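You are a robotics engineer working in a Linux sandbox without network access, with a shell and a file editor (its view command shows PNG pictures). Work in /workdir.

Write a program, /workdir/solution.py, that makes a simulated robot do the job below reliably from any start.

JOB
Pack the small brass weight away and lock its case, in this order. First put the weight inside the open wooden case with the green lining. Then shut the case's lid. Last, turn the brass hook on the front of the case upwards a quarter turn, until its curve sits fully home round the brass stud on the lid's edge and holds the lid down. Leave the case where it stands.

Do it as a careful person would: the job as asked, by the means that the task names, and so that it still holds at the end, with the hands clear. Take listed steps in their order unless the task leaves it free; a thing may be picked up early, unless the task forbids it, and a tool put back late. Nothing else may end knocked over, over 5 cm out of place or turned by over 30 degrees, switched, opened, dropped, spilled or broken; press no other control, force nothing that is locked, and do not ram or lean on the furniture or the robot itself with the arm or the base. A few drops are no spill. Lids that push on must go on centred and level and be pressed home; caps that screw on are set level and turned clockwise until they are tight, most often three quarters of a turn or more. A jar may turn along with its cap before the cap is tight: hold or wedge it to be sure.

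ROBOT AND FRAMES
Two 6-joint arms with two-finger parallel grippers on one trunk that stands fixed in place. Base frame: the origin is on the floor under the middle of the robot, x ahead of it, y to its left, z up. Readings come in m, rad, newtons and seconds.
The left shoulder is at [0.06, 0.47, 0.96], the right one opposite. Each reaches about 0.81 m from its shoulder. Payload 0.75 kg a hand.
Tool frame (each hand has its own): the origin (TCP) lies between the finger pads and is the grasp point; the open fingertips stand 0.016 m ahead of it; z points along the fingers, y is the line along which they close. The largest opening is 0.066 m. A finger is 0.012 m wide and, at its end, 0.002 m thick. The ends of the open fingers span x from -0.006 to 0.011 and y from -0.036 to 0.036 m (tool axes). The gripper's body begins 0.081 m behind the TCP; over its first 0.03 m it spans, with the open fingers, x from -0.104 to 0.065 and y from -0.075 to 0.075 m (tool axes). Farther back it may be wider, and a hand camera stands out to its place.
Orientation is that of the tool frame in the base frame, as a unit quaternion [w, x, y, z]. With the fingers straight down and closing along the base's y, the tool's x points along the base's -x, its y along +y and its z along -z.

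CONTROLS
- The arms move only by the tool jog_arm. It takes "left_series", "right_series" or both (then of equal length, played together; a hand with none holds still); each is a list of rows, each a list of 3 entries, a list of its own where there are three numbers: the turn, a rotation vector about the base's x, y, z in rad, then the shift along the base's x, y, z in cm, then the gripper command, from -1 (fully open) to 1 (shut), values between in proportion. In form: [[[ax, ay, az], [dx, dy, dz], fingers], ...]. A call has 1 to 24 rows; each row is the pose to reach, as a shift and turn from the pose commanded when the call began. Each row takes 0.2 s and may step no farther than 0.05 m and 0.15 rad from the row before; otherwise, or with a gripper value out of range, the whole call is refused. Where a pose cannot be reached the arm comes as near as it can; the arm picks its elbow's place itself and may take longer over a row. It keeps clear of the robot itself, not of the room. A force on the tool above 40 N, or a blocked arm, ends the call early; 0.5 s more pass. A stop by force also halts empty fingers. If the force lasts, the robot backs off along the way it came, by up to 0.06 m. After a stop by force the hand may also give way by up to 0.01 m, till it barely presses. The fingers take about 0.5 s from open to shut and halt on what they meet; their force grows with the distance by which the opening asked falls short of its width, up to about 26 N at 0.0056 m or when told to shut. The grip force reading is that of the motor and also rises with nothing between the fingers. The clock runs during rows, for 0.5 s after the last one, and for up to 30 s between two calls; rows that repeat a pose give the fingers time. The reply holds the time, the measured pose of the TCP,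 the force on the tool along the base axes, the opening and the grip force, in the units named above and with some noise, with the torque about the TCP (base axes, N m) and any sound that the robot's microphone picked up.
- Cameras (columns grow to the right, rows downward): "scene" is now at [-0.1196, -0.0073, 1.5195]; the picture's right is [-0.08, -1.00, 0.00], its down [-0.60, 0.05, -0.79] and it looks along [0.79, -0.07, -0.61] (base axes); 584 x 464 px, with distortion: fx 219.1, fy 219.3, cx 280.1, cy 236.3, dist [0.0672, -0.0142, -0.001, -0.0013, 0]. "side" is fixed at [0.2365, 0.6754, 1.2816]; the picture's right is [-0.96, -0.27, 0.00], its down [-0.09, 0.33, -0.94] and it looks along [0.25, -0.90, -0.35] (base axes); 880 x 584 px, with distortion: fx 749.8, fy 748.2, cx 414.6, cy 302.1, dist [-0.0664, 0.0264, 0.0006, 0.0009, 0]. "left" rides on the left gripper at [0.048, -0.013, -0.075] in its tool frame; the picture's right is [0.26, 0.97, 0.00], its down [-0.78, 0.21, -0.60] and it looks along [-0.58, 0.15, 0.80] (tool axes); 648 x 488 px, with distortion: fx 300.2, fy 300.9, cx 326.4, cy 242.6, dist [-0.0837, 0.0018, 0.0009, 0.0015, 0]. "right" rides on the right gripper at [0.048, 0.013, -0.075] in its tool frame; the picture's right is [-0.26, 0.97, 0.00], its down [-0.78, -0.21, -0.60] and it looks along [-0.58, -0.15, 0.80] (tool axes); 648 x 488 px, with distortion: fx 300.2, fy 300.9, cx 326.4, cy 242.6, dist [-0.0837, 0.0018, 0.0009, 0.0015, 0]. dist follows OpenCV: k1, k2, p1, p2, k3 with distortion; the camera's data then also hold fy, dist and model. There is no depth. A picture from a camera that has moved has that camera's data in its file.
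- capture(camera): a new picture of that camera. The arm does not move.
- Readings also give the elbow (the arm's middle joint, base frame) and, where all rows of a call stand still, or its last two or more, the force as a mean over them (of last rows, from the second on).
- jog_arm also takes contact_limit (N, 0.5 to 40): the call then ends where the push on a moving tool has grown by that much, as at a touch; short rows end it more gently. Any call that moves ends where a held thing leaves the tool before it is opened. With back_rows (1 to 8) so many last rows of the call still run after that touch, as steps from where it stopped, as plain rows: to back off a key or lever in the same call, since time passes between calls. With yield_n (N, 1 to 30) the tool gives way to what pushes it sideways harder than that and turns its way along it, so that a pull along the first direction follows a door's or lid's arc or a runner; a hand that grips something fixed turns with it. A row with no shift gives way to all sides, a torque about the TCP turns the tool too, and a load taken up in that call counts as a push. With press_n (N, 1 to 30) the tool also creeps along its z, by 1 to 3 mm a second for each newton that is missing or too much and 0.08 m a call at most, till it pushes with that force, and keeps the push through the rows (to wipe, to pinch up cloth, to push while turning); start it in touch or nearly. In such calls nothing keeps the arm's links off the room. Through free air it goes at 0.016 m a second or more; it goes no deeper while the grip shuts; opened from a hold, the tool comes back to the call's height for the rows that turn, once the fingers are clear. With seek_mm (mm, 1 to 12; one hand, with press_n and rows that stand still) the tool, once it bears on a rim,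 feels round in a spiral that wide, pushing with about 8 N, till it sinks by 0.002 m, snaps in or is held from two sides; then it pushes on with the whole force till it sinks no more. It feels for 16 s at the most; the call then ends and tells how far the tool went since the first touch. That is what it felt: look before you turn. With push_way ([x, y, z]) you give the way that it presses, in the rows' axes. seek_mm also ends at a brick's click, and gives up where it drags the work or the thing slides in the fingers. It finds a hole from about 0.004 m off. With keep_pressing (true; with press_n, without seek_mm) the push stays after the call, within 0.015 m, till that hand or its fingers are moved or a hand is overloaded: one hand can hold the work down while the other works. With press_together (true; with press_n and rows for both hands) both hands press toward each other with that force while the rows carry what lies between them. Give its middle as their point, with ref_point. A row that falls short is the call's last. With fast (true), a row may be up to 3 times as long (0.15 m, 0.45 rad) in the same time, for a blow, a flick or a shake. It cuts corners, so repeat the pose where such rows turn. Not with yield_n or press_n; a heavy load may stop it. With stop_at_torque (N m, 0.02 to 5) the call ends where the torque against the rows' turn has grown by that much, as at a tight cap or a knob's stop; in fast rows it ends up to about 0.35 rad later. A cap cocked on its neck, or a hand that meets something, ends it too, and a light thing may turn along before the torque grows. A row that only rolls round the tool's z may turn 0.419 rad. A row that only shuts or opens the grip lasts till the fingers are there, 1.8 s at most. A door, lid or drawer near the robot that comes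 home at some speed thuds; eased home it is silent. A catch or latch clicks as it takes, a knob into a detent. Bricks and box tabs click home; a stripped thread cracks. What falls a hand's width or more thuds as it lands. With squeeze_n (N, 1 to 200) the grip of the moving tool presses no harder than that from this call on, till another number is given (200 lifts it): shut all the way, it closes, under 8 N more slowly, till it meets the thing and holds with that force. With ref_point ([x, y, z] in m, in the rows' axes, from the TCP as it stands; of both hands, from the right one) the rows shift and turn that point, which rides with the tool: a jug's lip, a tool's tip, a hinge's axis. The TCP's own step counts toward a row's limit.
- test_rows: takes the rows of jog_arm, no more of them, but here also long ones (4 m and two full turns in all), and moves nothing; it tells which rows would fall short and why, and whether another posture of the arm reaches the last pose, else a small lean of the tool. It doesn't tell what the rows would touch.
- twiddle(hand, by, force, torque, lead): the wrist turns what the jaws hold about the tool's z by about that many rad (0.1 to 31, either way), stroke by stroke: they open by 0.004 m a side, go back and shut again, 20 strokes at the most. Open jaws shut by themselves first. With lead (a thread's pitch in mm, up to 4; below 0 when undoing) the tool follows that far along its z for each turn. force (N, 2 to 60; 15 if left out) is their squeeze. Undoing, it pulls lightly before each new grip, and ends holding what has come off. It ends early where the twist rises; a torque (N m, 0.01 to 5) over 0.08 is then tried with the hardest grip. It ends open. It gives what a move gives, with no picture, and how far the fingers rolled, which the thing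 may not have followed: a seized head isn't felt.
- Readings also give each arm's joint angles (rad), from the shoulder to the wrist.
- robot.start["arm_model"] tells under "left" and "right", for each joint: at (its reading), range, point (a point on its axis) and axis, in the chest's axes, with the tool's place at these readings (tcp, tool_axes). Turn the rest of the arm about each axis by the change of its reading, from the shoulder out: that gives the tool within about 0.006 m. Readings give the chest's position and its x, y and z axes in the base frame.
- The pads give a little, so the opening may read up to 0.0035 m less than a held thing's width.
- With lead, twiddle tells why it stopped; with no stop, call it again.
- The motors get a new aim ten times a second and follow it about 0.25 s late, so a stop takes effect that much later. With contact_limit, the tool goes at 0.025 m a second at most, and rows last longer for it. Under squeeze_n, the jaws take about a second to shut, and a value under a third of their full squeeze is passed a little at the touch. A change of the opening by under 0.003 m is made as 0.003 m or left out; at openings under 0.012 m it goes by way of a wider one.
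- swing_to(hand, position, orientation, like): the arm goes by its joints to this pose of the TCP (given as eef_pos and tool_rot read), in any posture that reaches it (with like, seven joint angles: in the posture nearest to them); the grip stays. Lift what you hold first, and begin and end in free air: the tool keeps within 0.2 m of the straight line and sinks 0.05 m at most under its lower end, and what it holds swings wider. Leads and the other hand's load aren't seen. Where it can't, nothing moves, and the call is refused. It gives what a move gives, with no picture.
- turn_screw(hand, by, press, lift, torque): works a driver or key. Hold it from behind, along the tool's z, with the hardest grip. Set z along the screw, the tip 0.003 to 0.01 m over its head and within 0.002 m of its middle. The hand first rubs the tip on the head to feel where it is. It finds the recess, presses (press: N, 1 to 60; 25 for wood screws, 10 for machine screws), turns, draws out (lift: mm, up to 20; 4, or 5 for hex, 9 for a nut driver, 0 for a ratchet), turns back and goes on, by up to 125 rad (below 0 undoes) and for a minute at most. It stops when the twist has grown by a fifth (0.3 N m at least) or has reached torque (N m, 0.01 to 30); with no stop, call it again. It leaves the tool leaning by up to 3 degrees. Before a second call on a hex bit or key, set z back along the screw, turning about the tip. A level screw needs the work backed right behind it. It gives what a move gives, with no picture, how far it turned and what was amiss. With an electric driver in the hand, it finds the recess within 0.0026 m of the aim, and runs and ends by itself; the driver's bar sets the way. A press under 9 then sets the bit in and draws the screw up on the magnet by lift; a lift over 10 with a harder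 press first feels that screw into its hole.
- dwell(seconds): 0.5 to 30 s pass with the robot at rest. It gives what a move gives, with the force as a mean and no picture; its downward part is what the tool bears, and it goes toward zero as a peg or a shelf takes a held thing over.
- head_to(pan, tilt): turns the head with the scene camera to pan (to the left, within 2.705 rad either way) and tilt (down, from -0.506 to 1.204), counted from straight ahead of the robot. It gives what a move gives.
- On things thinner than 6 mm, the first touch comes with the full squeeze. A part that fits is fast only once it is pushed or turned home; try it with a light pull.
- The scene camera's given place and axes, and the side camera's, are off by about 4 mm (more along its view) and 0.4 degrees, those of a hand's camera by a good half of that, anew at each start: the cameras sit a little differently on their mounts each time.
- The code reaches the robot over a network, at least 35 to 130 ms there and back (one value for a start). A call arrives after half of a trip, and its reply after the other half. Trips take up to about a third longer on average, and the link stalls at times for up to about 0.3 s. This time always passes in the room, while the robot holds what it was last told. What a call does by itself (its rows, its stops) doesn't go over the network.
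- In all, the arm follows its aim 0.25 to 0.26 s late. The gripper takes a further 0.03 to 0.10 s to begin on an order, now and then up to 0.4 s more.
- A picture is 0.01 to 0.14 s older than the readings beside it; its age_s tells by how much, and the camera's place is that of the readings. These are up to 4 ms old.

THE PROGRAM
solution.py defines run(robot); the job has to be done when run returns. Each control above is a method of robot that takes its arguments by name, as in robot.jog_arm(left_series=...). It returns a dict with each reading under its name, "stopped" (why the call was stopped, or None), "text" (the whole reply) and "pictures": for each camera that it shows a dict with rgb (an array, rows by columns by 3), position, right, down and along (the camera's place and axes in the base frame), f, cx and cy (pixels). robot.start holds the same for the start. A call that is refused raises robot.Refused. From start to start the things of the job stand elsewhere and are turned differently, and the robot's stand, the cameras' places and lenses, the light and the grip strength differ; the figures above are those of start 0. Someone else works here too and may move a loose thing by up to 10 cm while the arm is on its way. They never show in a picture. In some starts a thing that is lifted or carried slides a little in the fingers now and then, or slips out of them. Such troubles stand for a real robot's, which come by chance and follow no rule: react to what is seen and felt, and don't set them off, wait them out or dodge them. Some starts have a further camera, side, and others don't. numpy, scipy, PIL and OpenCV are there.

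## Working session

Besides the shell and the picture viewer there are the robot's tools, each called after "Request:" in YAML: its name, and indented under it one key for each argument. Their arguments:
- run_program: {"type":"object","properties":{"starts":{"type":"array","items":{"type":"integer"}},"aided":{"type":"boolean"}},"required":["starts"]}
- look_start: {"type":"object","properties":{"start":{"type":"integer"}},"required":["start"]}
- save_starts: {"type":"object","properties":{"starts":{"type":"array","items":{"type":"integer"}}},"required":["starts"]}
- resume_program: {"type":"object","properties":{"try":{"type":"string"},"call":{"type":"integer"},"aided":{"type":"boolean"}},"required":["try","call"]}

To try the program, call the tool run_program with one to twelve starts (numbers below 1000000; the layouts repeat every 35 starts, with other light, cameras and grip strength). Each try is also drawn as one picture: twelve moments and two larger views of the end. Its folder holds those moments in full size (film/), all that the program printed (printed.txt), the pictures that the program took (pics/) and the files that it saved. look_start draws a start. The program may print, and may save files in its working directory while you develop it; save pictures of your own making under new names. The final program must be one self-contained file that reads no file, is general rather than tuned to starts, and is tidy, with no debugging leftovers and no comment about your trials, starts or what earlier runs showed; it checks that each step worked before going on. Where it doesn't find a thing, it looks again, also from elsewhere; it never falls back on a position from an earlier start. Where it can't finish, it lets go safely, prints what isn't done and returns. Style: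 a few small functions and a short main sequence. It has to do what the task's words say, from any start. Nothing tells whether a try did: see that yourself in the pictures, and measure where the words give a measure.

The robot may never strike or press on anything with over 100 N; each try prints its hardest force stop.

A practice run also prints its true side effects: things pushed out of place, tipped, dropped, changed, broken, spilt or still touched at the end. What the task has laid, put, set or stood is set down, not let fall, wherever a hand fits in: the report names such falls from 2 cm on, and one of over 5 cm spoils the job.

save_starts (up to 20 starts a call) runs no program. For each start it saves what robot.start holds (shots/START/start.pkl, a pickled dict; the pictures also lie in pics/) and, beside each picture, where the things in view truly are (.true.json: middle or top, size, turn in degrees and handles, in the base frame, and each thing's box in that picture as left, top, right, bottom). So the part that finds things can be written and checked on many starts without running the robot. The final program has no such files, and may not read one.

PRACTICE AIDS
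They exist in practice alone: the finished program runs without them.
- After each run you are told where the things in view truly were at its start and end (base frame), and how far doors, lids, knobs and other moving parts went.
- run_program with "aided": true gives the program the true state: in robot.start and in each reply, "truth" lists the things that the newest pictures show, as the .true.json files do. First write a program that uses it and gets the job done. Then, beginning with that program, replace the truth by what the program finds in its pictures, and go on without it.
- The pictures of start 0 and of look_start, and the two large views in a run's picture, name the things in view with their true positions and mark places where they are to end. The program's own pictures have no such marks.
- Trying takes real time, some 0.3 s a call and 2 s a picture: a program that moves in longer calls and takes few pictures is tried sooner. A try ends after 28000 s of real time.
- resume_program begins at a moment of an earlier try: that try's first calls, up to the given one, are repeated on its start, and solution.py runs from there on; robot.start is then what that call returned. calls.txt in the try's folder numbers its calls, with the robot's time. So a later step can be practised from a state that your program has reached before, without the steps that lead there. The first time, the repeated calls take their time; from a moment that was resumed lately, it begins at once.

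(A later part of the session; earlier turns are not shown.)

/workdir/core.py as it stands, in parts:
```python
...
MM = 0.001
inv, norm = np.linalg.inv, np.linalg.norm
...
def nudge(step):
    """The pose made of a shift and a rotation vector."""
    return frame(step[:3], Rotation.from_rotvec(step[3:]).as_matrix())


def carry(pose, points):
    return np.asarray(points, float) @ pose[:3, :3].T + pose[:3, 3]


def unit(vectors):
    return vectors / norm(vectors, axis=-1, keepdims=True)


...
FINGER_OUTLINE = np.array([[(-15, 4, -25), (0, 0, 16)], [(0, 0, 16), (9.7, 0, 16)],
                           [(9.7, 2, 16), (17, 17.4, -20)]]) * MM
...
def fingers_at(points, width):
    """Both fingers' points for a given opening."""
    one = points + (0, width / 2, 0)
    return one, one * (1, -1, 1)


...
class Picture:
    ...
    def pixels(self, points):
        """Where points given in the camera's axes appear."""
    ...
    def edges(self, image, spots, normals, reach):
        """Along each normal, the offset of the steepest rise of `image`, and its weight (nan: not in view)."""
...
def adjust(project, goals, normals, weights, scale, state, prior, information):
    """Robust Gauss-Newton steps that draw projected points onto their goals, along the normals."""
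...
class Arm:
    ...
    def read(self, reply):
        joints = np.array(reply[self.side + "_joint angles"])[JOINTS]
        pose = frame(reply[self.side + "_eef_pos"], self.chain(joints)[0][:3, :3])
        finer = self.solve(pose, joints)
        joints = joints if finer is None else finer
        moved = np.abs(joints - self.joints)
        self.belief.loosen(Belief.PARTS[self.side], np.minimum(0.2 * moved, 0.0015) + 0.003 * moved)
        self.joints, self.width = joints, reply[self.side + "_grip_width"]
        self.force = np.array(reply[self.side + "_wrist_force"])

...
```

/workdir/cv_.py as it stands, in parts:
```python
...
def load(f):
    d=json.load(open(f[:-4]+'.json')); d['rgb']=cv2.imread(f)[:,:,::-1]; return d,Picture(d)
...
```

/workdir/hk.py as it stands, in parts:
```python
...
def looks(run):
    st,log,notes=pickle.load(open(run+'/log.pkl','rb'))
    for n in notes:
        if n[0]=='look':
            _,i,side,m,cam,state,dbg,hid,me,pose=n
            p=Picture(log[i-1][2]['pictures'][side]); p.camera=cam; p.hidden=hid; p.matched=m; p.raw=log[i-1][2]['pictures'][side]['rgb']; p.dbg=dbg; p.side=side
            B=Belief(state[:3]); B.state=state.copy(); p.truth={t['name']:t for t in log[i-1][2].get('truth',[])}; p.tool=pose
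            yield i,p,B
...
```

```bash
cd /workdir && P=runs/031_start379/pics; python3 m.py v/a.png 3 600 $P/126_right.png $P/130_right.png $P/133_right.png $P/147_right.png $P/178_right.png $P/209_right.png; cat m.py; cat devsol.py; cat hk.py; cat build.py
```

```text
import sys,cv2,numpy as np
# usage: m.py out cols width files...
out,cols,w=sys.argv[1],int(sys.argv[2]),int(sys.argv[3]); ims=[]
for f in sys.argv[4:]:
    im=cv2.imread(f)
    if 'left' in f.split('/')[-1] or 'right' in f.split('/')[-1]: im=im[::-1,::-1]
    im=cv2.resize(im,(w,int(w*.753)),interpolation=cv2.INTER_AREA if w<im.shape[1] else cv2.INTER_CUBIC)
    cv2.putText(im,'/'.join(f.split('/')[-3:]).replace('pics/','').replace('.png',''),(5,15),0,0.45,(0,255,255),1); ims.append(im)
while len(ims)%cols: ims.append(ims[0]*0)
cv2.imwrite(out,np.vstack([np.hstack(ims[i:i+cols]) for i in range(0,len(ims),cols)]))
import sys; sys.path.insert(0,'/workdir')
from exp import *
import job
def TRUE(arm):
    return ""
    T=truth(arm.robot,'scene',False); g=lambda n,k:T.get(n,{}).get(k)
    return f"hook {g('weight case hook','now')} tilt {g('weight case','tilt')}"
job.TRUE=TRUE
run=logged(job.run)
from exp import *
import job,sys
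def looks(run):
    st,log,notes=pickle.load(open(run+'/log.pkl','rb'))
    for n in notes:
        if n[0]=='look':
            _,i,side,m,cam,state,dbg,hid,me,pose=n
            p=Picture(log[i-1][2]['pictures'][side]); p.camera=cam; p.hidden=hid; p.matched=m; p.raw=log[i-1][2]['pictures'][side]['rgb']; p.dbg=dbg; p.side=side
            B=Belief(state[:3]); B.state=state.copy(); p.truth={t['name']:t for t in log[i-1][2].get('truth',[])}; p.tool=pose
            yield i,p,B
def draw(p,z=1):
    im=cv2.resize(np.ascontiguousarray(p.raw[...,::-1]),None,fx=z,fy=z,interpolation=cv2.INTER_CUBIC)
    d=p.dbg
    for q,r,s in zip(d['px'],d['r'],d['seen']):
        if s: cv2.circle(im,tuple(np.round((q+.5)*z-.5).astype(int).tolist()),1,(0,255,0) if r<1 else (0,0,255),-1)
    return im
if __name__=='__main__':
    ims=[]
    for i,p,B in looks(sys.argv[1]):
        if len(sys.argv)<3 or str(i) in sys.argv[2:]:
            im=draw(p)[::-1,::-1].copy(); cv2.putText(im,f"{i} {p.side} {p.dbg['share']:.2f} {p.dbg['jump']:.0f} lid {B.lid:.1f}",(5,15),0,.5,(0,255,255),1); ims.append(im)
    c=min(len(ims),3 if len(ims)>4 else 2)
    while len(ims)%c: ims.append(ims[0]*0)
    cv2.imwrite('v/a.png',np.vstack([np.hstack(ims[i:i+c]) for i in range(0,len(ims),c)]))
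"core.py + job.py -> one file, without the development lines"
import re,sys
text=open('core.py').read().rstrip()+'\n'+open('job.py').read().replace('from core import *\n','',1)
lines=[l for l in text.split('\n') if not re.search(r"^\s*print\('|\.debug\b|\.scores\b|^TRUE =",l)]
open(sys.argv[1] if len(sys.argv)>1 else 'solution.py','w').write(re.sub(r'\n{4,}','\n\n\n','\n'.join(lines)))
```

View /workdir/v/a.png

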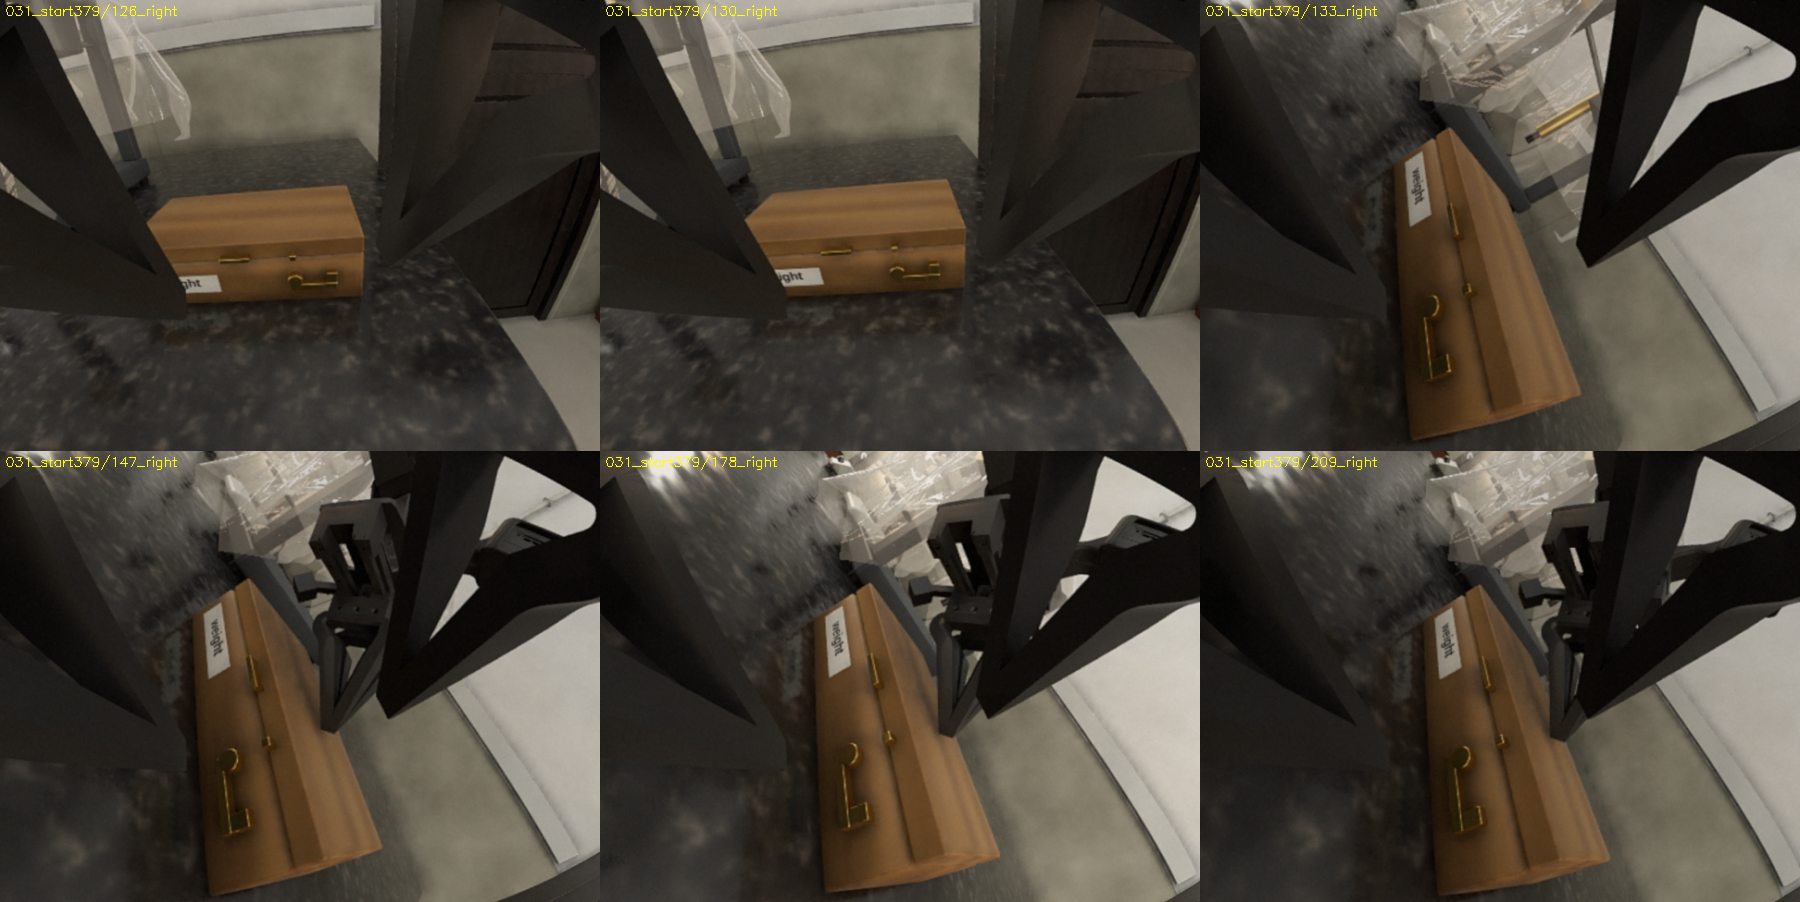

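```bash
cd /workdir && cp devsol.py solution.py && cat exp.py && cat summ2.py
```

```text
"dev helpers"
import core
from core import *
import pickle,traceback
np.set_printoptions(precision=1,suppress=True,linewidth=170)
def truth(robot,cam='side',say=True):
    r=robot.capture(camera=cam); T={t['name']:t for t in r.get('truth',[])}
    g=lambda n,k:T.get(n,{}).get(k)
    if say: print('   TRUE lid',g('weight case lid','now'),'hook',g('weight case hook','now'),'case',g('weight case','centre'),g('weight case','yaw'),g('weight case','tilt'),'w',g('20 gram weight','centre'),g('20 gram weight','tilt'))
    return T
def where(A,target=None):
    P=inv(A.belief.case)@A.pose
    print(A.side,'at',P[:3,3]*1e3,'' if target is None else way(target,A.pose)[:3]*1e3,'F',A.force,'w',round(A.width*1e3,1))
class Logged:
    "records calls"
    def __init__(s,robot): s._r=robot; s.start=robot.start; s.Refused=robot.Refused; s.log=[]; s.notes=[]
    def __getattr__(s,name):
        def call(**k):
            r=getattr(s._r,name)(**k); s.log.append((name,k,r)); return r
        return call
def logged(f):
    def run(robot):
        import contextlib
        r=Logged(robot)
        try:
            with open('dbg.txt','w') as o, contextlib.redirect_stdout(o): f(r)
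        finally:
            pickle.dump((r.start,r.log,r.notes),open('log.pkl','wb'))
            for l in open('dbg.txt'):
                if ':' in l or l.startswith('Done'): print(l.strip()[:150])
    return run
_send=Arm.send
def send(self,aims,*a,**k):
    q0=self.joints.copy()
    try: return _send(self,aims,*a,**k)
    finally:
        if hasattr(self.robot,'notes'): self.robot.notes.append(('send',len(self.robot.log),self.side,q0,np.array(aims),self.joints.copy(),self.belief.state.copy(),self.pose))
Arm.send=send
_look=Arm.look
def look(self,*a,**k):
    before=(self.belief.state.copy(),self.belief.spread.copy(),a,k)
    p=_look(self,*a,**k)
    self.belief.debug['before']=before; self.belief.debug['joints']=p.joints; self.belief.debug['mount']=self.mount
    if hasattr(self.robot,'notes'):
        self.robot.notes.append(('look',len(self.robot.log),self.side,p.matched,p.camera,self.belief.state.copy(),self.belief.debug,p.hidden,self.mount_error.copy(),self.pose))
        if not p.matched: print('  nomatch call',len(self.robot.log),round(self.belief.debug['share'],2),round(self.belief.debug['jump']))
    return p
Arm.look=look
import sys,re
"one line per dev run"
for r in sys.argv[1:]:
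    L=open(r+'/dbg.txt').read().split('\n'); g=lambda p:[l for l in L if l.startswith(p)]
    print(r[5:],'cost',*[l.split()[1] for l in g('cost')],'|',*[l.split()[1][0]+l.split()[2] for l in g('plan')],'| w',*[l.split()[-1][:-1] for l in g('weight')+g('placed')],'| hook',*[l.split()[1][0] for l in g('hook')],*['/'.join(l.split()[1:]) for l in g('angle')],'| nomatch',*[l.split()[2]+':'+l.split()[3] for l in g('  nomatch')])
```

Request:
run_program:
  starts: [379]
  aided: true

```text
start 379: the program ran to its end; ended at 633 s after 206 calls; force stops 0; side effects: none; picture: runs/032_start379/film.png
truly, at the start (base frame, m): 20 gram weight middle [0.464, 0.079, 0.86], turned -119.0 degrees; weight case middle [0.55, 0.05, 0.872], turned -90.0 degrees; weight case lid middle [0.622, 0.05, 0.947], turned to 100.0 degrees (shut 0.0, open 100.0); weight case hook middle [0.491, -0.008, 0.873], turned to 90.0 degrees (shut 0.0, open 90.0); travelling microscope screw drum middle [0.554, 0.368, 1.12], turned to 0.0 degrees (shut 0.0, open 3600.0)
truly, at the end (base frame, m): 20 gram weight middle [0.562, 0.071, 0.868], turned -105.0 degrees; weight case middle [0.551, 0.05, 0.872], turned -90.0 degrees; weight case lid middle [0.551, 0.05, 0.902], turned to -0.0 degrees (shut 0.0, open 100.0); weight case hook middle [0.492, -0.009, 0.873], turned to 90.0 degrees (shut 0.0, open 90.0); travelling microscope screw drum middle [0.554, 0.368, 1.12], turned to 0.0 degrees (shut 0.0, open 3600.0)
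truly, parts that move: weight case lid turns from 0 (shut) to 100 (open) degrees: 100 at the start, -0 to 100 on the way, -0 at the end; weight case hook turns from 0 (shut) to 90 (open) degrees: 90 at the start, 90 to 90 on the way, 90 at the end; travelling microscope screw drum turns from 0 (shut) to 3600 (open) degrees: 0 at the start, 0 to 0 on the way, 0 at the end; microscope bench third top drawer slides from 0 (shut) to 370 (open) mm: 0 at the start, 0 to 0 on the way, 0 at the end; microscope bench third upper drawer slides from 0 (shut) to 370 (open) mm: 0 at the start, 0 to 0 on the way, 0 at the end; travelling microscope carriage slides from 0 (shut) to 50 (open) mm: 0 at the start, 0 to 0 on the way, 0 at the end
turn_hook: the case is not as expected
turn_hook: the case is not as expected
turn_hook: the case is not as expected
turn_hook: the case is not as expected
turn_hook: the case is not as expected
Not done: turn_hook
```

```bash
cd /workdir && cat runs/032_start379/dbg.txt && OMP_NUM_THREADS=1 python3 - <<'E'
from hk import *
for i,p,B in looks('runs/032_start379'):
    print(i,p.side,p.matched,round(p.dbg['share'],2),round(p.dbg['jump']),'seen',p.dbg['seen'].sum(),'w>0',(p.dbg['w']>0).sum())
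st,log,notes=pickle.load(open('runs/032_start379/log.pkl','rb'))
for n in notes:
    if n[0]=='look': print(n[1],n[2],n[8]*1e3)
E
```

```text
cost 1.33
plan left 32 [-8. -1.] [ 8.7 20.8]
weight [451.   83.3 861.6] [0. 0. 1.] [0.87, 0.98]
weight [451.4  83.1 861.2] [0. 0. 1.] [0.81, 0.97]
placed [11.6 21.5 14.5] [0.82, 1.02]
cost 0.8
lid right [ 0.4  0.9 -0.2] [ 0.6  0.3 -0.8]
cost 2.15
hook right 0 [ -8.4 -13.2 -78.7  40.5   0. ]
press [ 6.6 -3.  26.1] [  0.9 -21.7  61.8]
  nomatch call 86 0.57 0
turn_hook: the case is not as expected
cost 2.32
hook right 5 [-13.9 -18.  -78.   42.6   0. ]
press [ 4.4 -2.5 25.8] [ -3.6 -25.7  61.8]
  nomatch call 113 0.56 0
turn_hook: the case is not as expected
cost 2.34
hook right 5 [-16.6 -19.5 -80.9  41.8   0. ]
press [ 4.6 -1.1 25.8] [ -7.9 -28.9  62. ]
  nomatch call 141 0.59 1
turn_hook: the case is not as expected
cost 2.33
hook right 5 [-11.7 -16.2 -77.8  42.4   0. ]
press [ 4.5 -3.4 25.5] [ -3.5 -25.8  61.8]
  nomatch call 170 0.58 0
turn_hook: the case is not as expected
cost 2.34
hook right 5 [-19.3 -18.3 -81.3  41.5   0. ]
press [ 8.6 -4.7 25.8] [-10.8 -29.8  61.8]
  nomatch call 198 0.58 1
turn_hook: the case is not as expected
Not done: turn_hook
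8 right True 0.94 3 seen 252 w>0 238
10 right True 0.95 7 seen 358 w>0 341
12 right True 0.96 3 seen 371 w>0 356
14 right True 0.82 9 seen 313 w>0 290
16 right True 0.97 8 seen 429 w>0 417
20 left True 0.94 4 seen 396 w>0 374
22 left True 0.96 3 seen 409 w>0 392
24 left True 0.95 17 seen 360 w>0 341
27 left True 0.94 1 seen 237 w>0 223
29 left True 0.82 2 seen 144 w>0 118
38 left True 0.9 1 seen 208 w>0 188
45 left True 0.92 0 seen 222 w>0 205
51 right True 0.95 2 seen 369 w>0 350
56 right True 0.67 1 seen 173 w>0 127
68 right True 0.99 3 seen 182 w>0 180
71 right True 1.0 1 seen 183 w>0 183
74 right True 0.62 7 seen 309 w>0 193
86 right False 0.57 0 seen 273 w>0 156
99 right True 0.98 2 seen 176 w>0 173
102 right True 0.63 6 seen 309 w>0 196
113 right False 0.56 0 seen 274 w>0 156
126 right True 0.99 2 seen 178 w>0 177
129 right True 0.65 4 seen 309 w>0 203
141 right False 0.59 1 seen 275 w>0 163
154 right True 0.99 2 seen 177 w>0 176
157 right True 0.64 5 seen 309 w>0 202
170 right False 0.58 0 seen 277 w>0 163
183 right True 0.99 1 seen 177 w>0 176
186 right True 0.64 4 seen 309 w>0 202
198 right False 0.58 1 seen 281 w>0 165
8 right [0. 0. 0. 0. 0. 0.]
10 right [0. 0. 0. 0. 0. 0.]
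12 right [0. 0. 0. 0. 0. 0.]
14 right [0. 0. 0. 0. 0. 0.]
16 right [0. 0. 0. 0. 0. 0.]
20 left [0. 0. 0. 0. 0. 0.]
22 left [0. 0. 0. 0. 0. 0.]
24 left [-1.3 -4.   4.1  1.2 -0.5 -0.1]
27 left [-1.3 -4.   4.1  1.2 -0.5 -0.1]
29 left [-1.3 -4.   4.1  1.2 -0.5 -0.1]
38 left [-1.3 -4.   4.1  1.2 -0.5 -0.1]
45 left [-1.3 -4.   4.1  1.2 -0.5 -0.1]
51 right [0. 0. 0. 0. 0. 0.]
56 right [0. 0. 0. 0. 0. 0.]
68 right [0. 0. 0. 0. 0. 0.]
71 right [0. 0. 0. 0. 0. 0.]
74 right [0. 0. 0. 0. 0. 0.]
86 right [0. 0. 0. 0. 0. 0.]
99 right [0. 0. 0. 0. 0. 0.]
102 right [0. 0. 0. 0. 0. 0.]
113 right [0. 0. 0. 0. 0. 0.]
126 right [0. 0. 0. 0. 0. 0.]
129 right [0. 0. 0. 0. 0. 0.]
141 right [0. 0. 0. 0. 0. 0.]
154 right [0. 0. 0. 0. 0. 0.]
157 right [0. 0. 0. 0. 0. 0.]
170 right [0. 0. 0. 0. 0. 0.]
183 right [0. 0. 0. 0. 0. 0.]
186 right [0. 0. 0. 0. 0. 0.]
198 right [0. 0. 0. 0. 0. 0.]
```

```bash
cd /workdir && OMP_NUM_THREADS=1 python3 hk.py runs/032_start379 12 56 74 86
```

```text
(no output)
```

View /workdir/v/a.png

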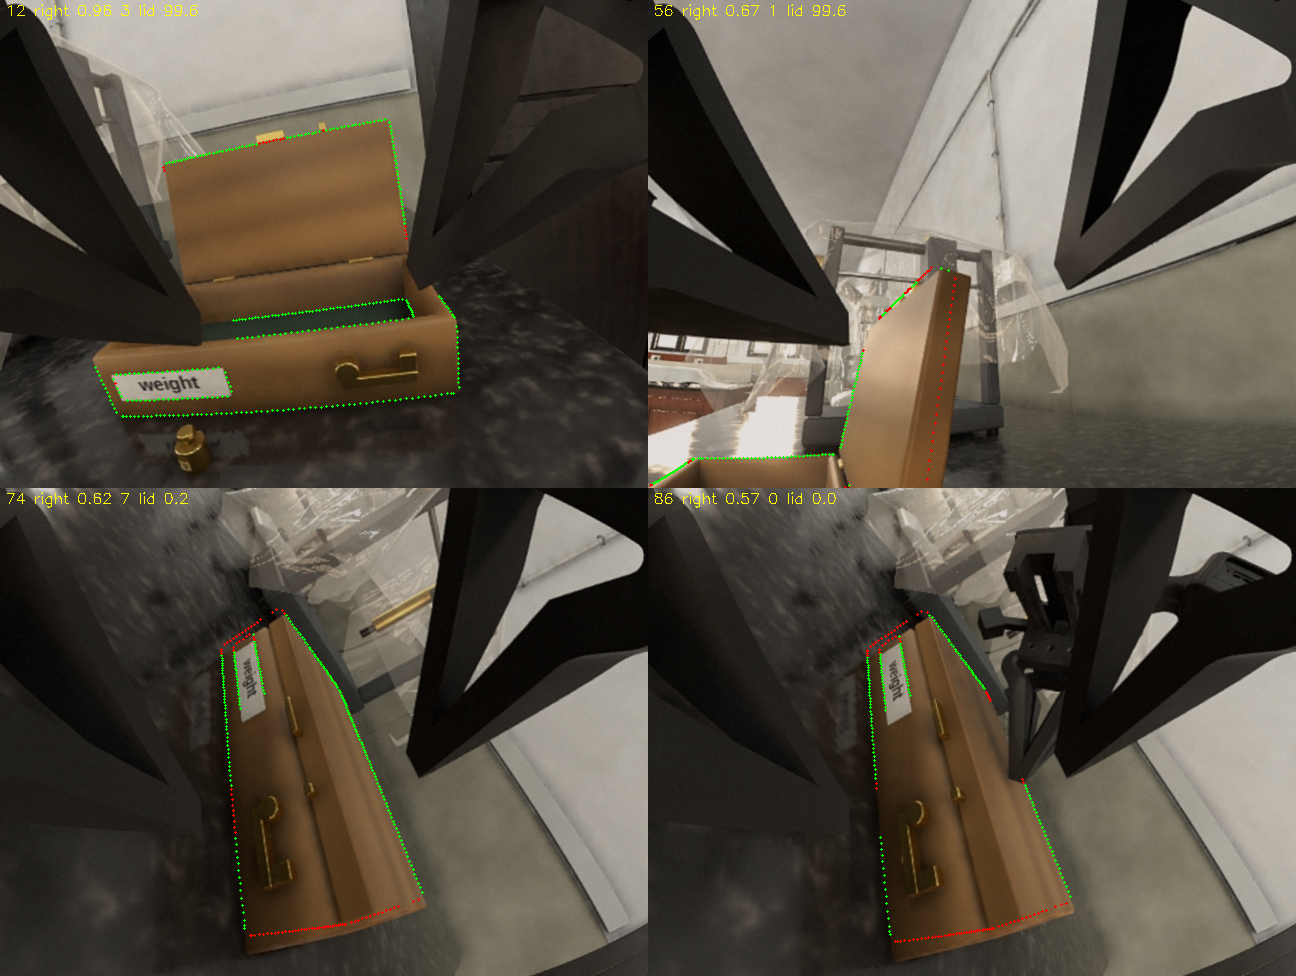

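```bash
cd /workdir && cat > t20.py <<'E'
from hk import *
import glob
def gauge(p,mount,width,error0=np.zeros(6),info=np.diag(np.array([0.0025] * 3 + [0.004] * 3) ** -2),ladder=(20,12,8,5,3,3)):
    shares = [np.linspace(0, 1, n)[1:-1, None] for n in (26, 8, 26)]
    points = np.vstack([a + (b - a) * s for (a, b), s in zip(FINGER_OUTLINE, shares)])
    along = np.vstack([unit(b - a) + 0 * s for (a, b), s in zip(FINGER_OUTLINE, shares)])
    points, ahead, inside = (np.vstack(fingers_at(q, width)) for q in (points, points + 1e-4 * along, 0 * points + (0.003, 0.004, 0)))
    def project(error, which=points): return p.pixels(carry(inv(mount @ nudge(error)), which))
    brightness = 90 * np.log(p.rgb.mean(2) + 30); error=error0
    p.hidden=p.hidden*0
    for reach in ladder:
        spots = project(error)
        normals = unit(project(error, ahead) - spots)[:, ::-1] * (1, -1)
        normals *= np.sign(((spots - project(error, inside)) * normals).sum(1, keepdims=True))
        offsets, weights = p.edges(brightness, spots, normals, reach)
        error, total, misses = adjust(project, spots + offsets[:, None] * normals, normals, weights, max(reach / 5, 0.5), error, error0, info)
    return error,misses,project(error),project(error0)
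if __name__=='__main__':
    run=sys.argv[1]; st,log,notes=pickle.load(open(run+'/log.pkl','rb')); ims=[]
    N={n[1]:n for n in notes if n[0]=='look'}
    for i,p,B in looks(run):
        given=p.dbg['mount']@inv(nudge(N[i][8]))
        width=[l[2][p.side+'_grip_width'] for l in log[:i] if p.side+'_grip_width' in l[2]][-1]
        e,m,px,px0=gauge(p,given,width)
        print(i,p.side,round(width,3),round(np.mean(m<1.5),2),e*1e3)
        if str(i) in sys.argv[2:]:
            im=np.uint8(255*(p.raw[...,::-1]/255.)**.5).copy()
            for q,q0,r in zip(px,px0,m):
                cv2.circle(im,tuple(np.round(q0).astype(int).tolist()),1,(255,100,0),-1)
                cv2.circle(im,tuple(np.round(q).astype(int).tolist()),1,(0,255,0) if r<1.5 else (0,0,255),-1)
            im=im[::-1,::-1].copy(); cv2.putText(im,str(i),(5,15),0,.5,(0,255,255),1); ims.append(im)
    if ims:
        c=min(len(ims),3)
        while len(ims)%c: ims.append(ims[0]*0)
        cv2.imwrite('v/a.png',np.vstack([np.hstack(ims[i:i+c]) for i in range(0,len(ims),c)]))
E
OMP_NUM_THREADS=1 python3 t20.py runs/032_start379 12 14 16 51 56 74; ls runs/*/log.pkl | wc -l; ls runs/*/log.pkl | tail -80 | xargs -n1 dirname | tr '\n' ' '
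```

```text
8 right 0.066 0.39 [-1.5 -0.1  0.3  0.1 -0.3  0.1]
10 right 0.066 0.34 [-1.8  1.8 -0.2 -0.3 -0.6  0.6]
12 right 0.066 0.46 [-2.2  1.3  1.4 -0.1 -0.7 -0. ]
14 right 0.066 0.49 [-1.9 -0.1  1.1  0.  -0.4  0.4]
16 right 0.066 0.31 [-2.   1.7  0.2 -0.5 -0.6  0.3]
20 left 0.066 0.75 [-1.4 -4.   4.1  0.8 -0.2 -0.2]
22 left 0.066 0.67 [-1.4 -4.1  4.1  0.6 -0.3 -0.5]
24 left 0.066 0.94 [-1.3 -4.   4.1  1.2 -0.5 -0.1]
27 left 0.032 0.96 [-1.4 -4.1  4.1  1.3 -0.4 -0.5]
29 left 0.032 0.83 [-1.4 -4.1  4.1  0.9 -0.4 -1.3]
38 left 0.013 0.79 [-1.5 -3.6  2.1  1.3 -0.3  0.1]
45 left 0.033 0.98 [-1.4 -4.   3.7  1.3 -0.4 -0.6]
51 right 0.066 0.16 [-1.1  0.  -1.  -0.  -0.3 -0. ]
56 right 0.066 0.52 [-1.4 -0.1 -0.3 -0.1 -0.2  0.3]
68 right 0.066 0.24 [-0.1  1.7  0.4 -0.6 -0.2  0.1]
71 right 0.066 0.28 [ 0.1  1.8  0.2 -0.6 -0.1  0.1]
74 right 0.066 0.46 [-1.4 -0.1 -0.1 -0.1 -0.2  0.3]
86 right 0.066 0.4 [-1.3  0.  -0.8 -0.2 -0.1  0.2]
99 right 0.066 0.26 [-1.6  1.9 -0.1 -0.5 -0.5 -0. ]
102 right 0.066 0.45 [-1.2 -0.1 -0.6 -0.1 -0.2  0.2]
113 right 0.066 0.39 [-1.6 -0.1  0.2 -0.2 -0.2  0.5]
126 right 0.066 0.18 [-1.4 -0.7 -0.7  0.  -0.5  0. ]
129 right 0.066 0.44 [-1.4 -0.1 -0.1 -0.  -0.3  0.2]
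141 right 0.066 0.38 [-1.3  0.1 -0.9 -0.1 -0.2  0.2]
154 right 0.066 0.31 [-1.6  2.2 -1.  -0.4 -0.5  0.5]
157 right 0.066 0.46 [-1.3 -0.1 -0.2 -0.  -0.3  0.2]
170 right 0.066 0.39 [-1.5 -0.1  0.1 -0.  -0.3  0.4]
183 right 0.066 0.2 [-0.7  1.7  0.3 -0.1 -0.3  0.5]
186 right 0.066 0.44 [-1.5 -0.2  0.3 -0.  -0.3  0.3]
198 right 0.066 0.44 [-1.7 -0.1  0.4 -0.1 -0.3  0.5]
89
runs/013_start0 runs/013_start31 runs/014_start1 runs/014_start10 runs/014_start15 runs/014_start19 runs/014_start23 runs/014_start3 runs/015_start13 runs/015_start15 runs/015_start19 runs/015_start23 runs/015_start27 runs/015_start30 runs/017_start12 runs/017_start16 runs/017_start18 runs/017_start4 runs/017_start5 runs/017_start7 runs/017_start8 runs/017_start9 runs/018_start11 runs/018_start14 runs/018_start17 runs/018_start20 runs/018_start21 runs/018_start22 runs/018_start24 runs/018_start6 runs/019_start25 runs/019_start26 runs/019_start28 runs/019_start29 runs/019_start32 runs/019_start33 runs/019_start34 runs/020_start0 runs/020_start11 runs/020_start14 runs/020_start20 runs/020_start4 runs/020_start6 runs/021_start11 runs/021_start18 runs/021_start2 runs/021_start24 runs/021_start25 runs/021_start5 runs/022_start13 runs/022_start18 runs/022_start20 runs/022_start4 runs/022_start5 runs/022_start7 runs/023_start103 runs/023_start38 runs/023_start41 runs/023_start50 runs/023_start54 runs/023_start58 runs/023_start66 runs/023_start68 runs/023_start69 runs/023_start89 runs/024_start108 runs/024_start116 runs/024_start124 runs/024_start128 runs/024_start135 runs/024_start138 runs/028_start237 runs/028_start246 runs/028_start249 runs/028_start255 runs/028_start264 runs/028_start268 runs/028_start272 runs/028_start290 runs/032_start379 
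```

View /workdir/v/a.png

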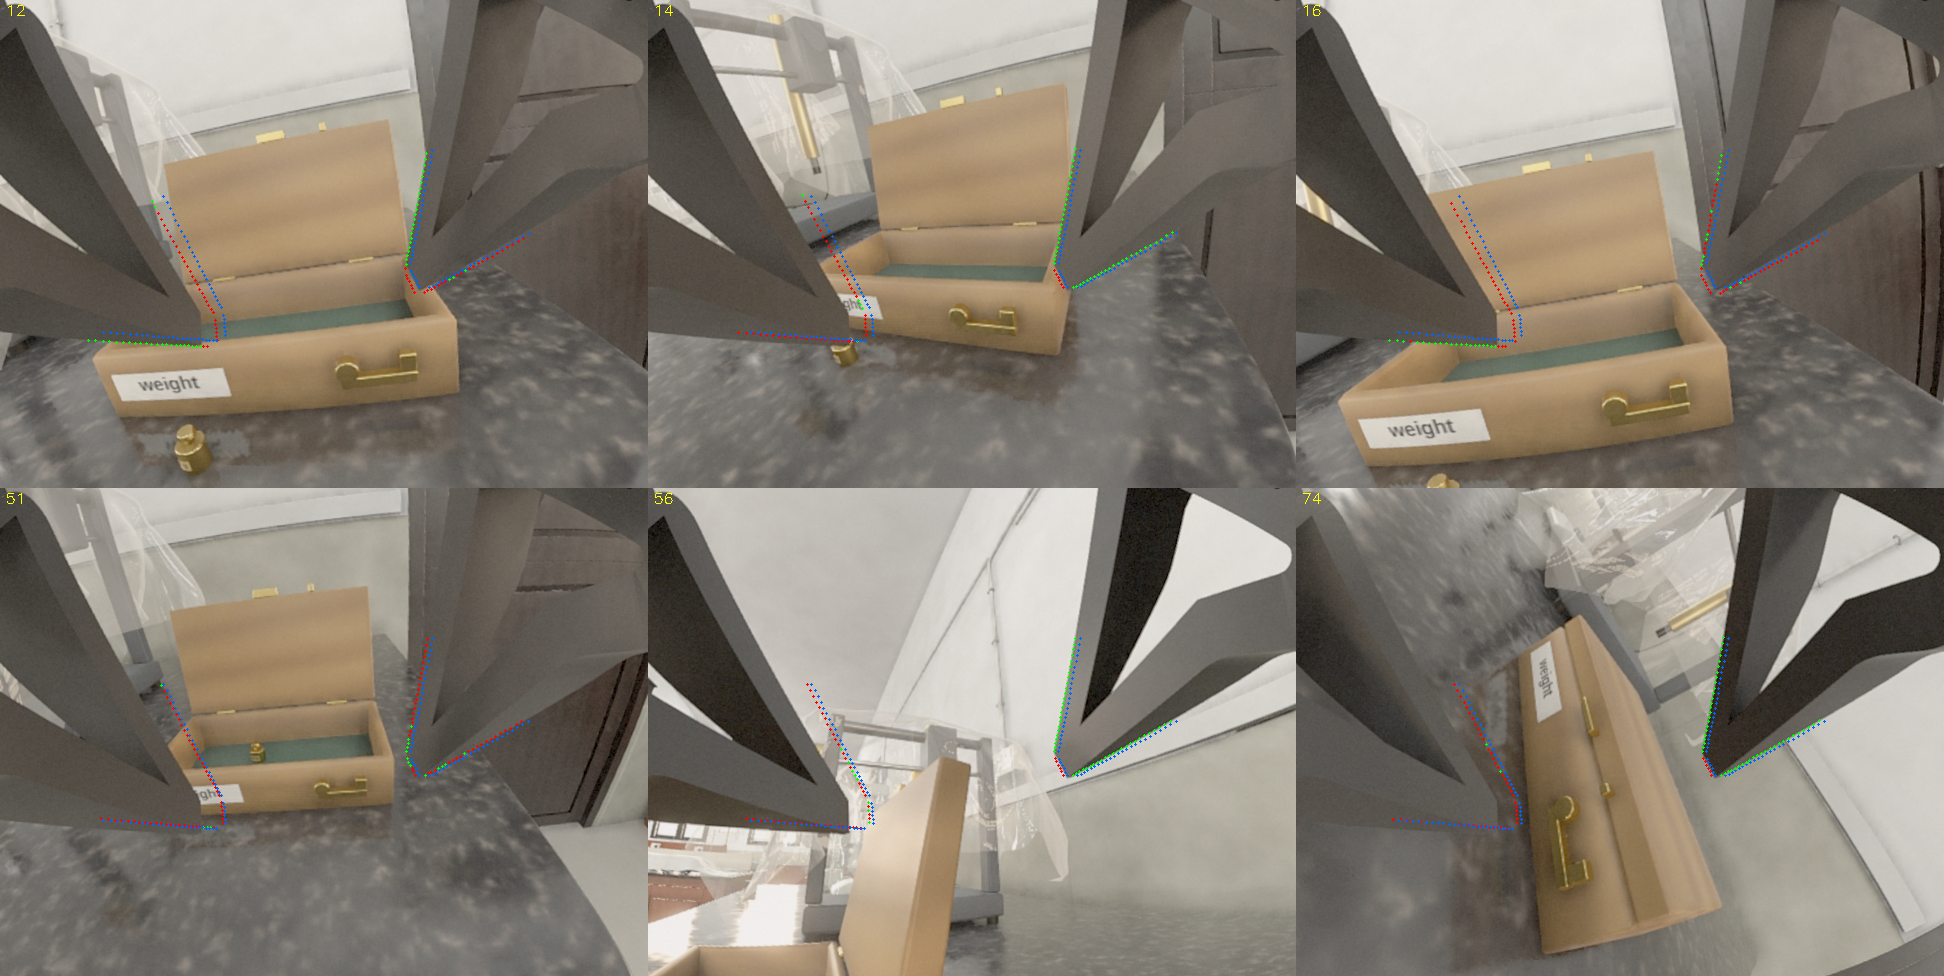

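```bash
cd /workdir && nproc && cat > t21.py <<'E'
from t20 import *
from multiprocessing import Pool
def gauge2(p,mount,width,start,ladder):
    info=np.diag(np.array([0.0025] * 3 + [0.004] * 3) ** -2); error0=np.zeros(6)
    shares = [np.linspace(0, 1, n)[1:-1, None] for n in (26, 8, 26)]
    points = np.vstack([a + (b - a) * s for (a, b), s in zip(FINGER_OUTLINE, shares)])
    along = np.vstack([unit(b - a) + 0 * s for (a, b), s in zip(FINGER_OUTLINE, shares)])
    points, ahead, inside = (np.vstack(fingers_at(q, width)) for q in (points, points + 1e-4 * along, 0 * points + (0.003, 0.004, 0)))
    def project(error, which=points): return p.pixels(carry(inv(mount @ nudge(error)), which))
    brightness = 90 * np.log(p.rgb.mean(2) + 30); error=start
    p.hidden=p.hidden*0
    for reach in ladder:
        spots = project(error)
        normals = unit(project(error, ahead) - spots)[:, ::-1] * (1, -1)
        normals *= np.sign(((spots - project(error, inside)) * normals).sum(1, keepdims=True))
        offsets, weights = p.edges(brightness, spots, normals, reach)
        error, total, misses = adjust(project, spots + offsets[:, None] * normals, normals, weights, max(reach / 5, 0.5), error, error0, info)
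    return np.mean(misses<1.5),error
def one(run):
    out=[]
    try:
        st,log,notes=pickle.load(open(run+'/log.pkl','rb'))
        N={n[1]:n for n in notes if n[0]=='look'}; seen={'left':0,'right':0}
        for i,p,B in looks(run):
            if 'mount' not in p.dbg: return out
            seen[p.side]+=1
            if seen[p.side]!=3: continue
            given=p.dbg['mount']@inv(nudge(N[i][8]))
            width=[l[2][p.side+'_grip_width'] for l in log[:i] if p.side+'_grip_width' in l[2]][-1]
            L=(20,12,8,5,3,3); z=np.zeros(6)
            a=gauge2(p,given,width,z,L); b=gauge2(p,given,width,z,(40,30)+L)
            cs=[a]+[gauge2(p,given,width,s*np.eye(6)[k]*d,L) for k,d in ((0,.004),(1,.004),(2,.008)) for s in (-1,1)]
            c=max(cs,key=lambda t:t[0])
            out.append((run,i,p.side,a,b,c,[round(x[0],2) for x in cs]))
    except Exception as e: print(run,repr(e))
    return out
if __name__=='__main__':
    runs=sorted(os.path.dirname(f) for f in glob.glob('runs/*/log.pkl')) if False else sorted(f[:-8] for f in glob.glob('runs/*/log.pkl'))
    R=[r for o in Pool(4).map(one,runs) for r in o]
    pickle.dump(R,open('t21.pkl','wb'))
    print(len(R))
    for run,i,side,a,b,c,all_ in R:
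        if min(a[0],b[0],c[0])<0.8 or norm(a[1][:3]-c[1][:3])>5e-4 or norm(b[1][:3]-c[1][:3])>5e-4:
            print(run[5:],i,side,*[f"{x[0]:.2f} {x[1][:3]*1e3}" for x in (a,b,c)],np.array(all_)*100)
    E=np.array([r[5][1] for r in R if r[5][0]>.7])*1e3
    print('mean',E.mean(0),'sd',E.std(0),'max',np.abs(E).max(0))
E
time OMP_NUM_THREADS=1 python3 t21.py
```

```text
2
runs/003_start0 ValueError('not enough values to unpack (expected 3, got 2)')
runs/005_start0 ValueError('not enough values to unpack (expected 3, got 2)')
runs/005_start11 ValueError('not enough values to unpack (expected 3, got 2)')
runs/005_start16 ValueError('not enough values to unpack (expected 3, got 2)')
144
015_start13 11 right 0.77 [ 0.7 -0.4 -1.9] 0.77 [ 0.7 -0.4 -1.9] 0.77 [ 0.7 -0.4 -1.9] [77. 77. 77. 77. 77. 77. 77.]
017_start12 12 right 0.77 [-1.1  0.1 -0.6] 0.77 [-1.1  0.1 -0.6] 0.77 [-1.1  0.1 -0.6] [77. 77. 77. 77. 77. 77. 77.]
017_start16 11 right 0.77 [0.3 1.6 2.2] 0.77 [0.3 1.6 2.2] 0.77 [0.3 1.6 2.2] [77. 77. 77. 53. 77. 77. 77.]
017_start18 12 right 0.77 [-0.9 -0.6 -2.4] 0.77 [-0.9 -0.6 -2.4] 0.77 [-0.9 -0.6 -2.4] [77. 77. 77. 77. 40. 77. 40.]
017_start8 12 right 0.69 [-0.   1.5 -1.8] 0.69 [-0.   1.5 -1.8] 0.69 [-0.   1.5 -1.8] [69. 69. 69. 69. 69. 69. 69.]
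017_start9 12 right 0.73 [ 1.9 -2.2 -1.4] 0.73 [ 1.9 -2.2 -1.4] 0.73 [ 1.9 -2.2 -1.4] [73. 47. 73. 73. 39. 73. 39.]
018_start11 11 right 0.78 [ 3.9 -0.3 -1.8] 0.78 [ 3.9 -0.3 -1.8] 0.78 [ 3.9 -0.3 -1.8] [78. 52. 78. 78. 43. 78. 44.]
018_start22 11 right 0.72 [-0.5  0.4 -0.6] 0.72 [-0.5  0.4 -0.6] 0.72 [-0.5  0.4 -0.6] [72. 72. 72. 72. 72. 72. 72.]
018_start6 11 right 0.78 [ 0.4  2.1 -0.4] 0.78 [ 0.4  2.1 -0.4] 0.78 [ 0.4  2.1 -0.4] [78. 78. 78. 78. 78. 78. 78.]
019_start25 12 right 0.77 [-1.1 -2.5 -5.9] 0.77 [-1.1 -2.5 -5.9] 0.77 [-1.1 -2.5 -5.9] [77. 51. 77. 77. 24. 77. 24.]
019_start28 11 right 0.66 [ 1.1 -1.1 -4.7] 0.66 [ 1.1 -1.1 -4.7] 0.66 [ 1.1 -1.1 -4.7] [66. 51. 66. 66. 39. 66. 24.]
019_start32 12 right 0.77 [-0.3 -0.5 -1.1] 0.77 [-0.3 -0.5 -1.1] 0.77 [-0.3 -0.5 -1.1] [77. 77. 77. 77. 77. 77. 77.]
019_start34 12 right 0.80 [-1.9 -1.1  1. ] 0.80 [-1.9 -1.1  1. ] 0.80 [-1.9 -1.1  1. ] [80. 80. 80. 80. 80. 80. 80.]
020_start11 11 right 0.77 [ 4.  -0.4 -2.1] 0.77 [ 4.  -0.4 -2.1] 0.77 [ 4.  -0.4 -2.1] [77. 52. 77. 77. 44. 77. 44.]
021_start11 11 right 0.76 [ 4.  -0.3 -2. ] 0.76 [ 4.  -0.3 -2. ] 0.76 [ 4.  -0.3 -2. ] [76. 50. 76. 76. 42. 76. 76.]
021_start18 12 right 0.77 [-1.  -0.6 -2.5] 0.77 [-1.  -0.6 -2.5] 0.77 [-1.  -0.6 -2.5] [77. 77. 77. 77. 40. 77. 40.]
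021_start25 12 right 0.77 [-0.9 -2.6 -5.6] 0.77 [-0.9 -2.6 -5.6] 0.77 [-0.9 -2.6 -5.6] [77. 50. 77. 77. 23. 77. 23.]
022_start13 11 right 0.79 [ 0.7 -0.4 -1.9] 0.79 [ 0.7 -0.4 -1.9] 0.79 [ 0.7 -0.4 -1.9] [79. 79. 79. 79. 79. 79. 79.]
022_start18 12 right 0.77 [-1.5 -0.8 -2.5] 0.77 [-1.5 -0.8 -2.5] 0.77 [-1.5 -0.8 -2.5] [77. 77. 77. 77. 41. 77. 41.]
022_start5 11 right 0.80 [1.9 0.1 1. ] 0.80 [1.9 0.1 1. ] 0.80 [1.9 0.1 1. ] [80. 80. 80. 80. 80. 80. 80.]
023_start38 12 right 0.73 [-0.8  0.7 -2.5] 0.73 [-0.8  0.7 -2.5] 0.73 [-0.8  0.7 -2.5] [73. 73. 73. 73. 73. 73. 73.]
023_start54 12 right 0.41 [-1.2 -0.4  0.8] 0.41 [-1.2 -0.4  0.9] 0.41 [-1.2 -0.4  0.8] [41. 41. 41. 41. 40. 39. 41.]
023_start66 12 right 0.79 [ 0.2 -0.1  3.8] 0.79 [ 0.2 -0.1  3.8] 0.79 [ 0.2 -0.1  3.8] [79. 79. 79. 79. 79. 79. 79.]
024_start108 12 right 0.70 [-0.3  0.8  2.2] 0.70 [-0.3  0.8  2.2] 0.70 [-0.3  0.8  2.2] [70. 70. 70. 70. 70. 70. 70.]
028_start264 12 right 0.77 [ 0.7 -2.2  1.1] 0.77 [ 0.7 -2.2  1.1] 0.77 [ 0.7 -2.2  1.1] [77. 77. 77. 77. 77. 77. 77.]
032_start379 12 right 0.46 [-2.2  1.3  1.4] 0.46 [-2.2  1.3  1.5] 0.46 [-2.2  1.3  1.4] [46. 46. 46. 46. 46. 46. 46.]
mean [ 0.2 -0.1 -0.6  0.2  0.4  0.3] sd [1.7 1.6 2.3 0.8 0.7 1.7] max [4.3 4.5 6.6 1.9 1.9 4.8]
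real	0m20.500s
user	0m33.905s
sys	0m3.425s
```

```bash
cd /workdir && cat > t22.py <<'E'
from t21 import *
for run,calls in (('runs/032_start379',(12,56)),('runs/023_start54',(12,14,16))):
    st,log,notes=pickle.load(open(run+'/log.pkl','rb'))
    N={n[1]:n for n in notes if n[0]=='look'}
    for i,p,B in looks(run):
        if i not in calls: continue
        given=p.dbg['mount']@inv(nudge(N[i][8]))
        width=[l[2][p.side+'_grip_width'] for l in log[:i] if p.side+'_grip_width' in l[2]][-1]
        res=[]
        for x,y,z in itertools.product((-6,-3,0,3,6),(-6,-3,0,3,6),(-10,-5,0,5,10)):
            s,e=gauge2(p,given,width,np.array([x,y,z,0,0,0])*MM,(12,8,5,3,3)); res.append((s,e,(x,y,z)))
        res.sort(key=lambda t:-t[0])
        print(run,i,width,N[i][8]*1e3)
        for s,e,q in res[:6]: print('   ',round(s,2),e*1e3,q)
E
time OMP_NUM_THREADS=1 python3 t22.py; OMP_NUM_THREADS=1 python3 t20.py runs/023_start54 12 14 16 | head -8
```

```text
runs/032_start379 12 0.0661 [0. 0. 0. 0. 0. 0.]
    0.86 [-3.9 -1.5  9.2  0.7 -1.   2.6] (-6, 3, 5)
    0.56 [-2.9  9.1 -0.8 -1.  -1.5  1.8] (-6, 6, 10)
    0.56 [-2.9  9.1 -0.8 -1.  -1.5  1.8] (-3, 6, 10)
    0.55 [-2.9  9.1 -0.8 -1.  -1.5  1.8] (-6, 6, 5)
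    0.55 [-2.9  9.1 -0.8 -1.  -1.5  1.8] (-3, 6, 5)
    0.51 [-2.7  0.5  3.7 -0.  -0.9  0.2] (-6, 6, -5)
runs/032_start379 56 0.0661 [0. 0. 0. 0. 0. 0.]
    1.0 [-3.9 -1.8  9.6  0.6 -1.3  2.9] (-6, -6, 5)
    1.0 [-3.9 -1.8  9.6  0.6 -1.3  2.9] (-6, -3, 5)
    1.0 [-3.9 -1.8  9.6  0.6 -1.3  2.9] (-6, -3, 10)
    1.0 [-3.9 -1.8  9.6  0.6 -1.3  2.9] (-6, 0, 5)
    1.0 [-3.9 -1.8  9.6  0.6 -1.3  2.9] (-6, 0, 10)
    1.0 [-3.9 -1.8  9.6  0.6 -1.3  2.9] (-6, 3, 5)
runs/023_start54 12 0.0659 [0. 0. 0. 0. 0. 0.]
    0.83 [-4.8 -3.2 -4.1  0.9 -0.6  1.6] (-6, -6, -5)
    0.83 [-4.8 -3.2 -4.1  0.9 -0.6  1.6] (-6, -6, 0)
    0.83 [-4.8 -3.2 -4.1  0.9 -0.6  1.6] (-6, -6, 5)
    0.83 [-4.8 -3.2 -4.1  0.9 -0.6  1.6] (-6, -3, -10)
    0.83 [-4.8 -3.2 -4.1  0.9 -0.6  1.6] (-6, -3, -5)
    0.83 [-4.8 -3.2 -4.1  0.9 -0.6  1.6] (-6, -3, 0)
runs/023_start54 14 0.0659 [0. 0. 0. 0. 0. 0.]
    0.75 [-4.8 -3.3 -3.8  1.8 -1.   3.1] (-6, -6, -10)
    0.75 [-4.8 -3.3 -3.8  1.8 -1.   3.1] (-6, -6, -5)
    0.75 [-4.8 -3.3 -3.8  1.8 -1.   3.1] (-6, -6, 0)
    0.75 [-4.8 -3.3 -3.8  1.8 -1.   3.1] (-6, -6, 5)
    0.75 [-4.8 -3.3 -3.8  1.8 -1.   3.1] (-6, -6, 10)
    0.75 [-4.8 -3.3 -3.8  1.8 -1.   3.1] (-6, -3, -10)
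runs/023_start54 16 0.0659 [0. 0. 0. 0. 0. 0.]
    0.81 [-4.8 -3.2 -4.1  1.3 -0.6  1.8] (-6, -6, -10)
    0.81 [-4.8 -3.2 -4.1  1.3 -0.6  1.8] (-6, -6, -5)
    0.81 [-4.8 -3.2 -4.1  1.3 -0.6  1.8] (-6, -6, 0)
    0.81 [-4.8 -3.2 -4.1  1.3 -0.6  1.8] (-6, -6, 5)
    0.81 [-4.8 -3.2 -4.1  1.3 -0.6  1.8] (-6, -3, -10)
    0.81 [-4.8 -3.2 -4.1  1.3 -0.6  1.8] (-6, -3, -5)
8 right 0.066 0.15 [-1.1  0.2  0.1 -0.1 -0.3  0.1]
10 right 0.066 0.37 [-0.8  2.  -1.4  0.1 -0.3  1.3]
12 right 0.066 0.41 [-1.2 -0.4  0.8  0.6  0.1  0.6]
14 right 0.066 0.47 [-1.2 -0.2  0.6  0.3  0.1  0.3]
16 right 0.066 0.36 [-1.1  0.1  0.3  0.4  0.1  0.8]
20 left 0.066 0.71 [ 0.  -1.4  1.   0.1 -0.1 -1.9]
22 left 0.066 0.49 [ 0.2 -1.   0.1  0.1  0.  -0.4]
24 left 0.066 0.98 [-0.  -1.4  1.2  0.5  0.2 -1.6]
real	0m9.557s
user	0m9.415s
sys	0m0.120s
```

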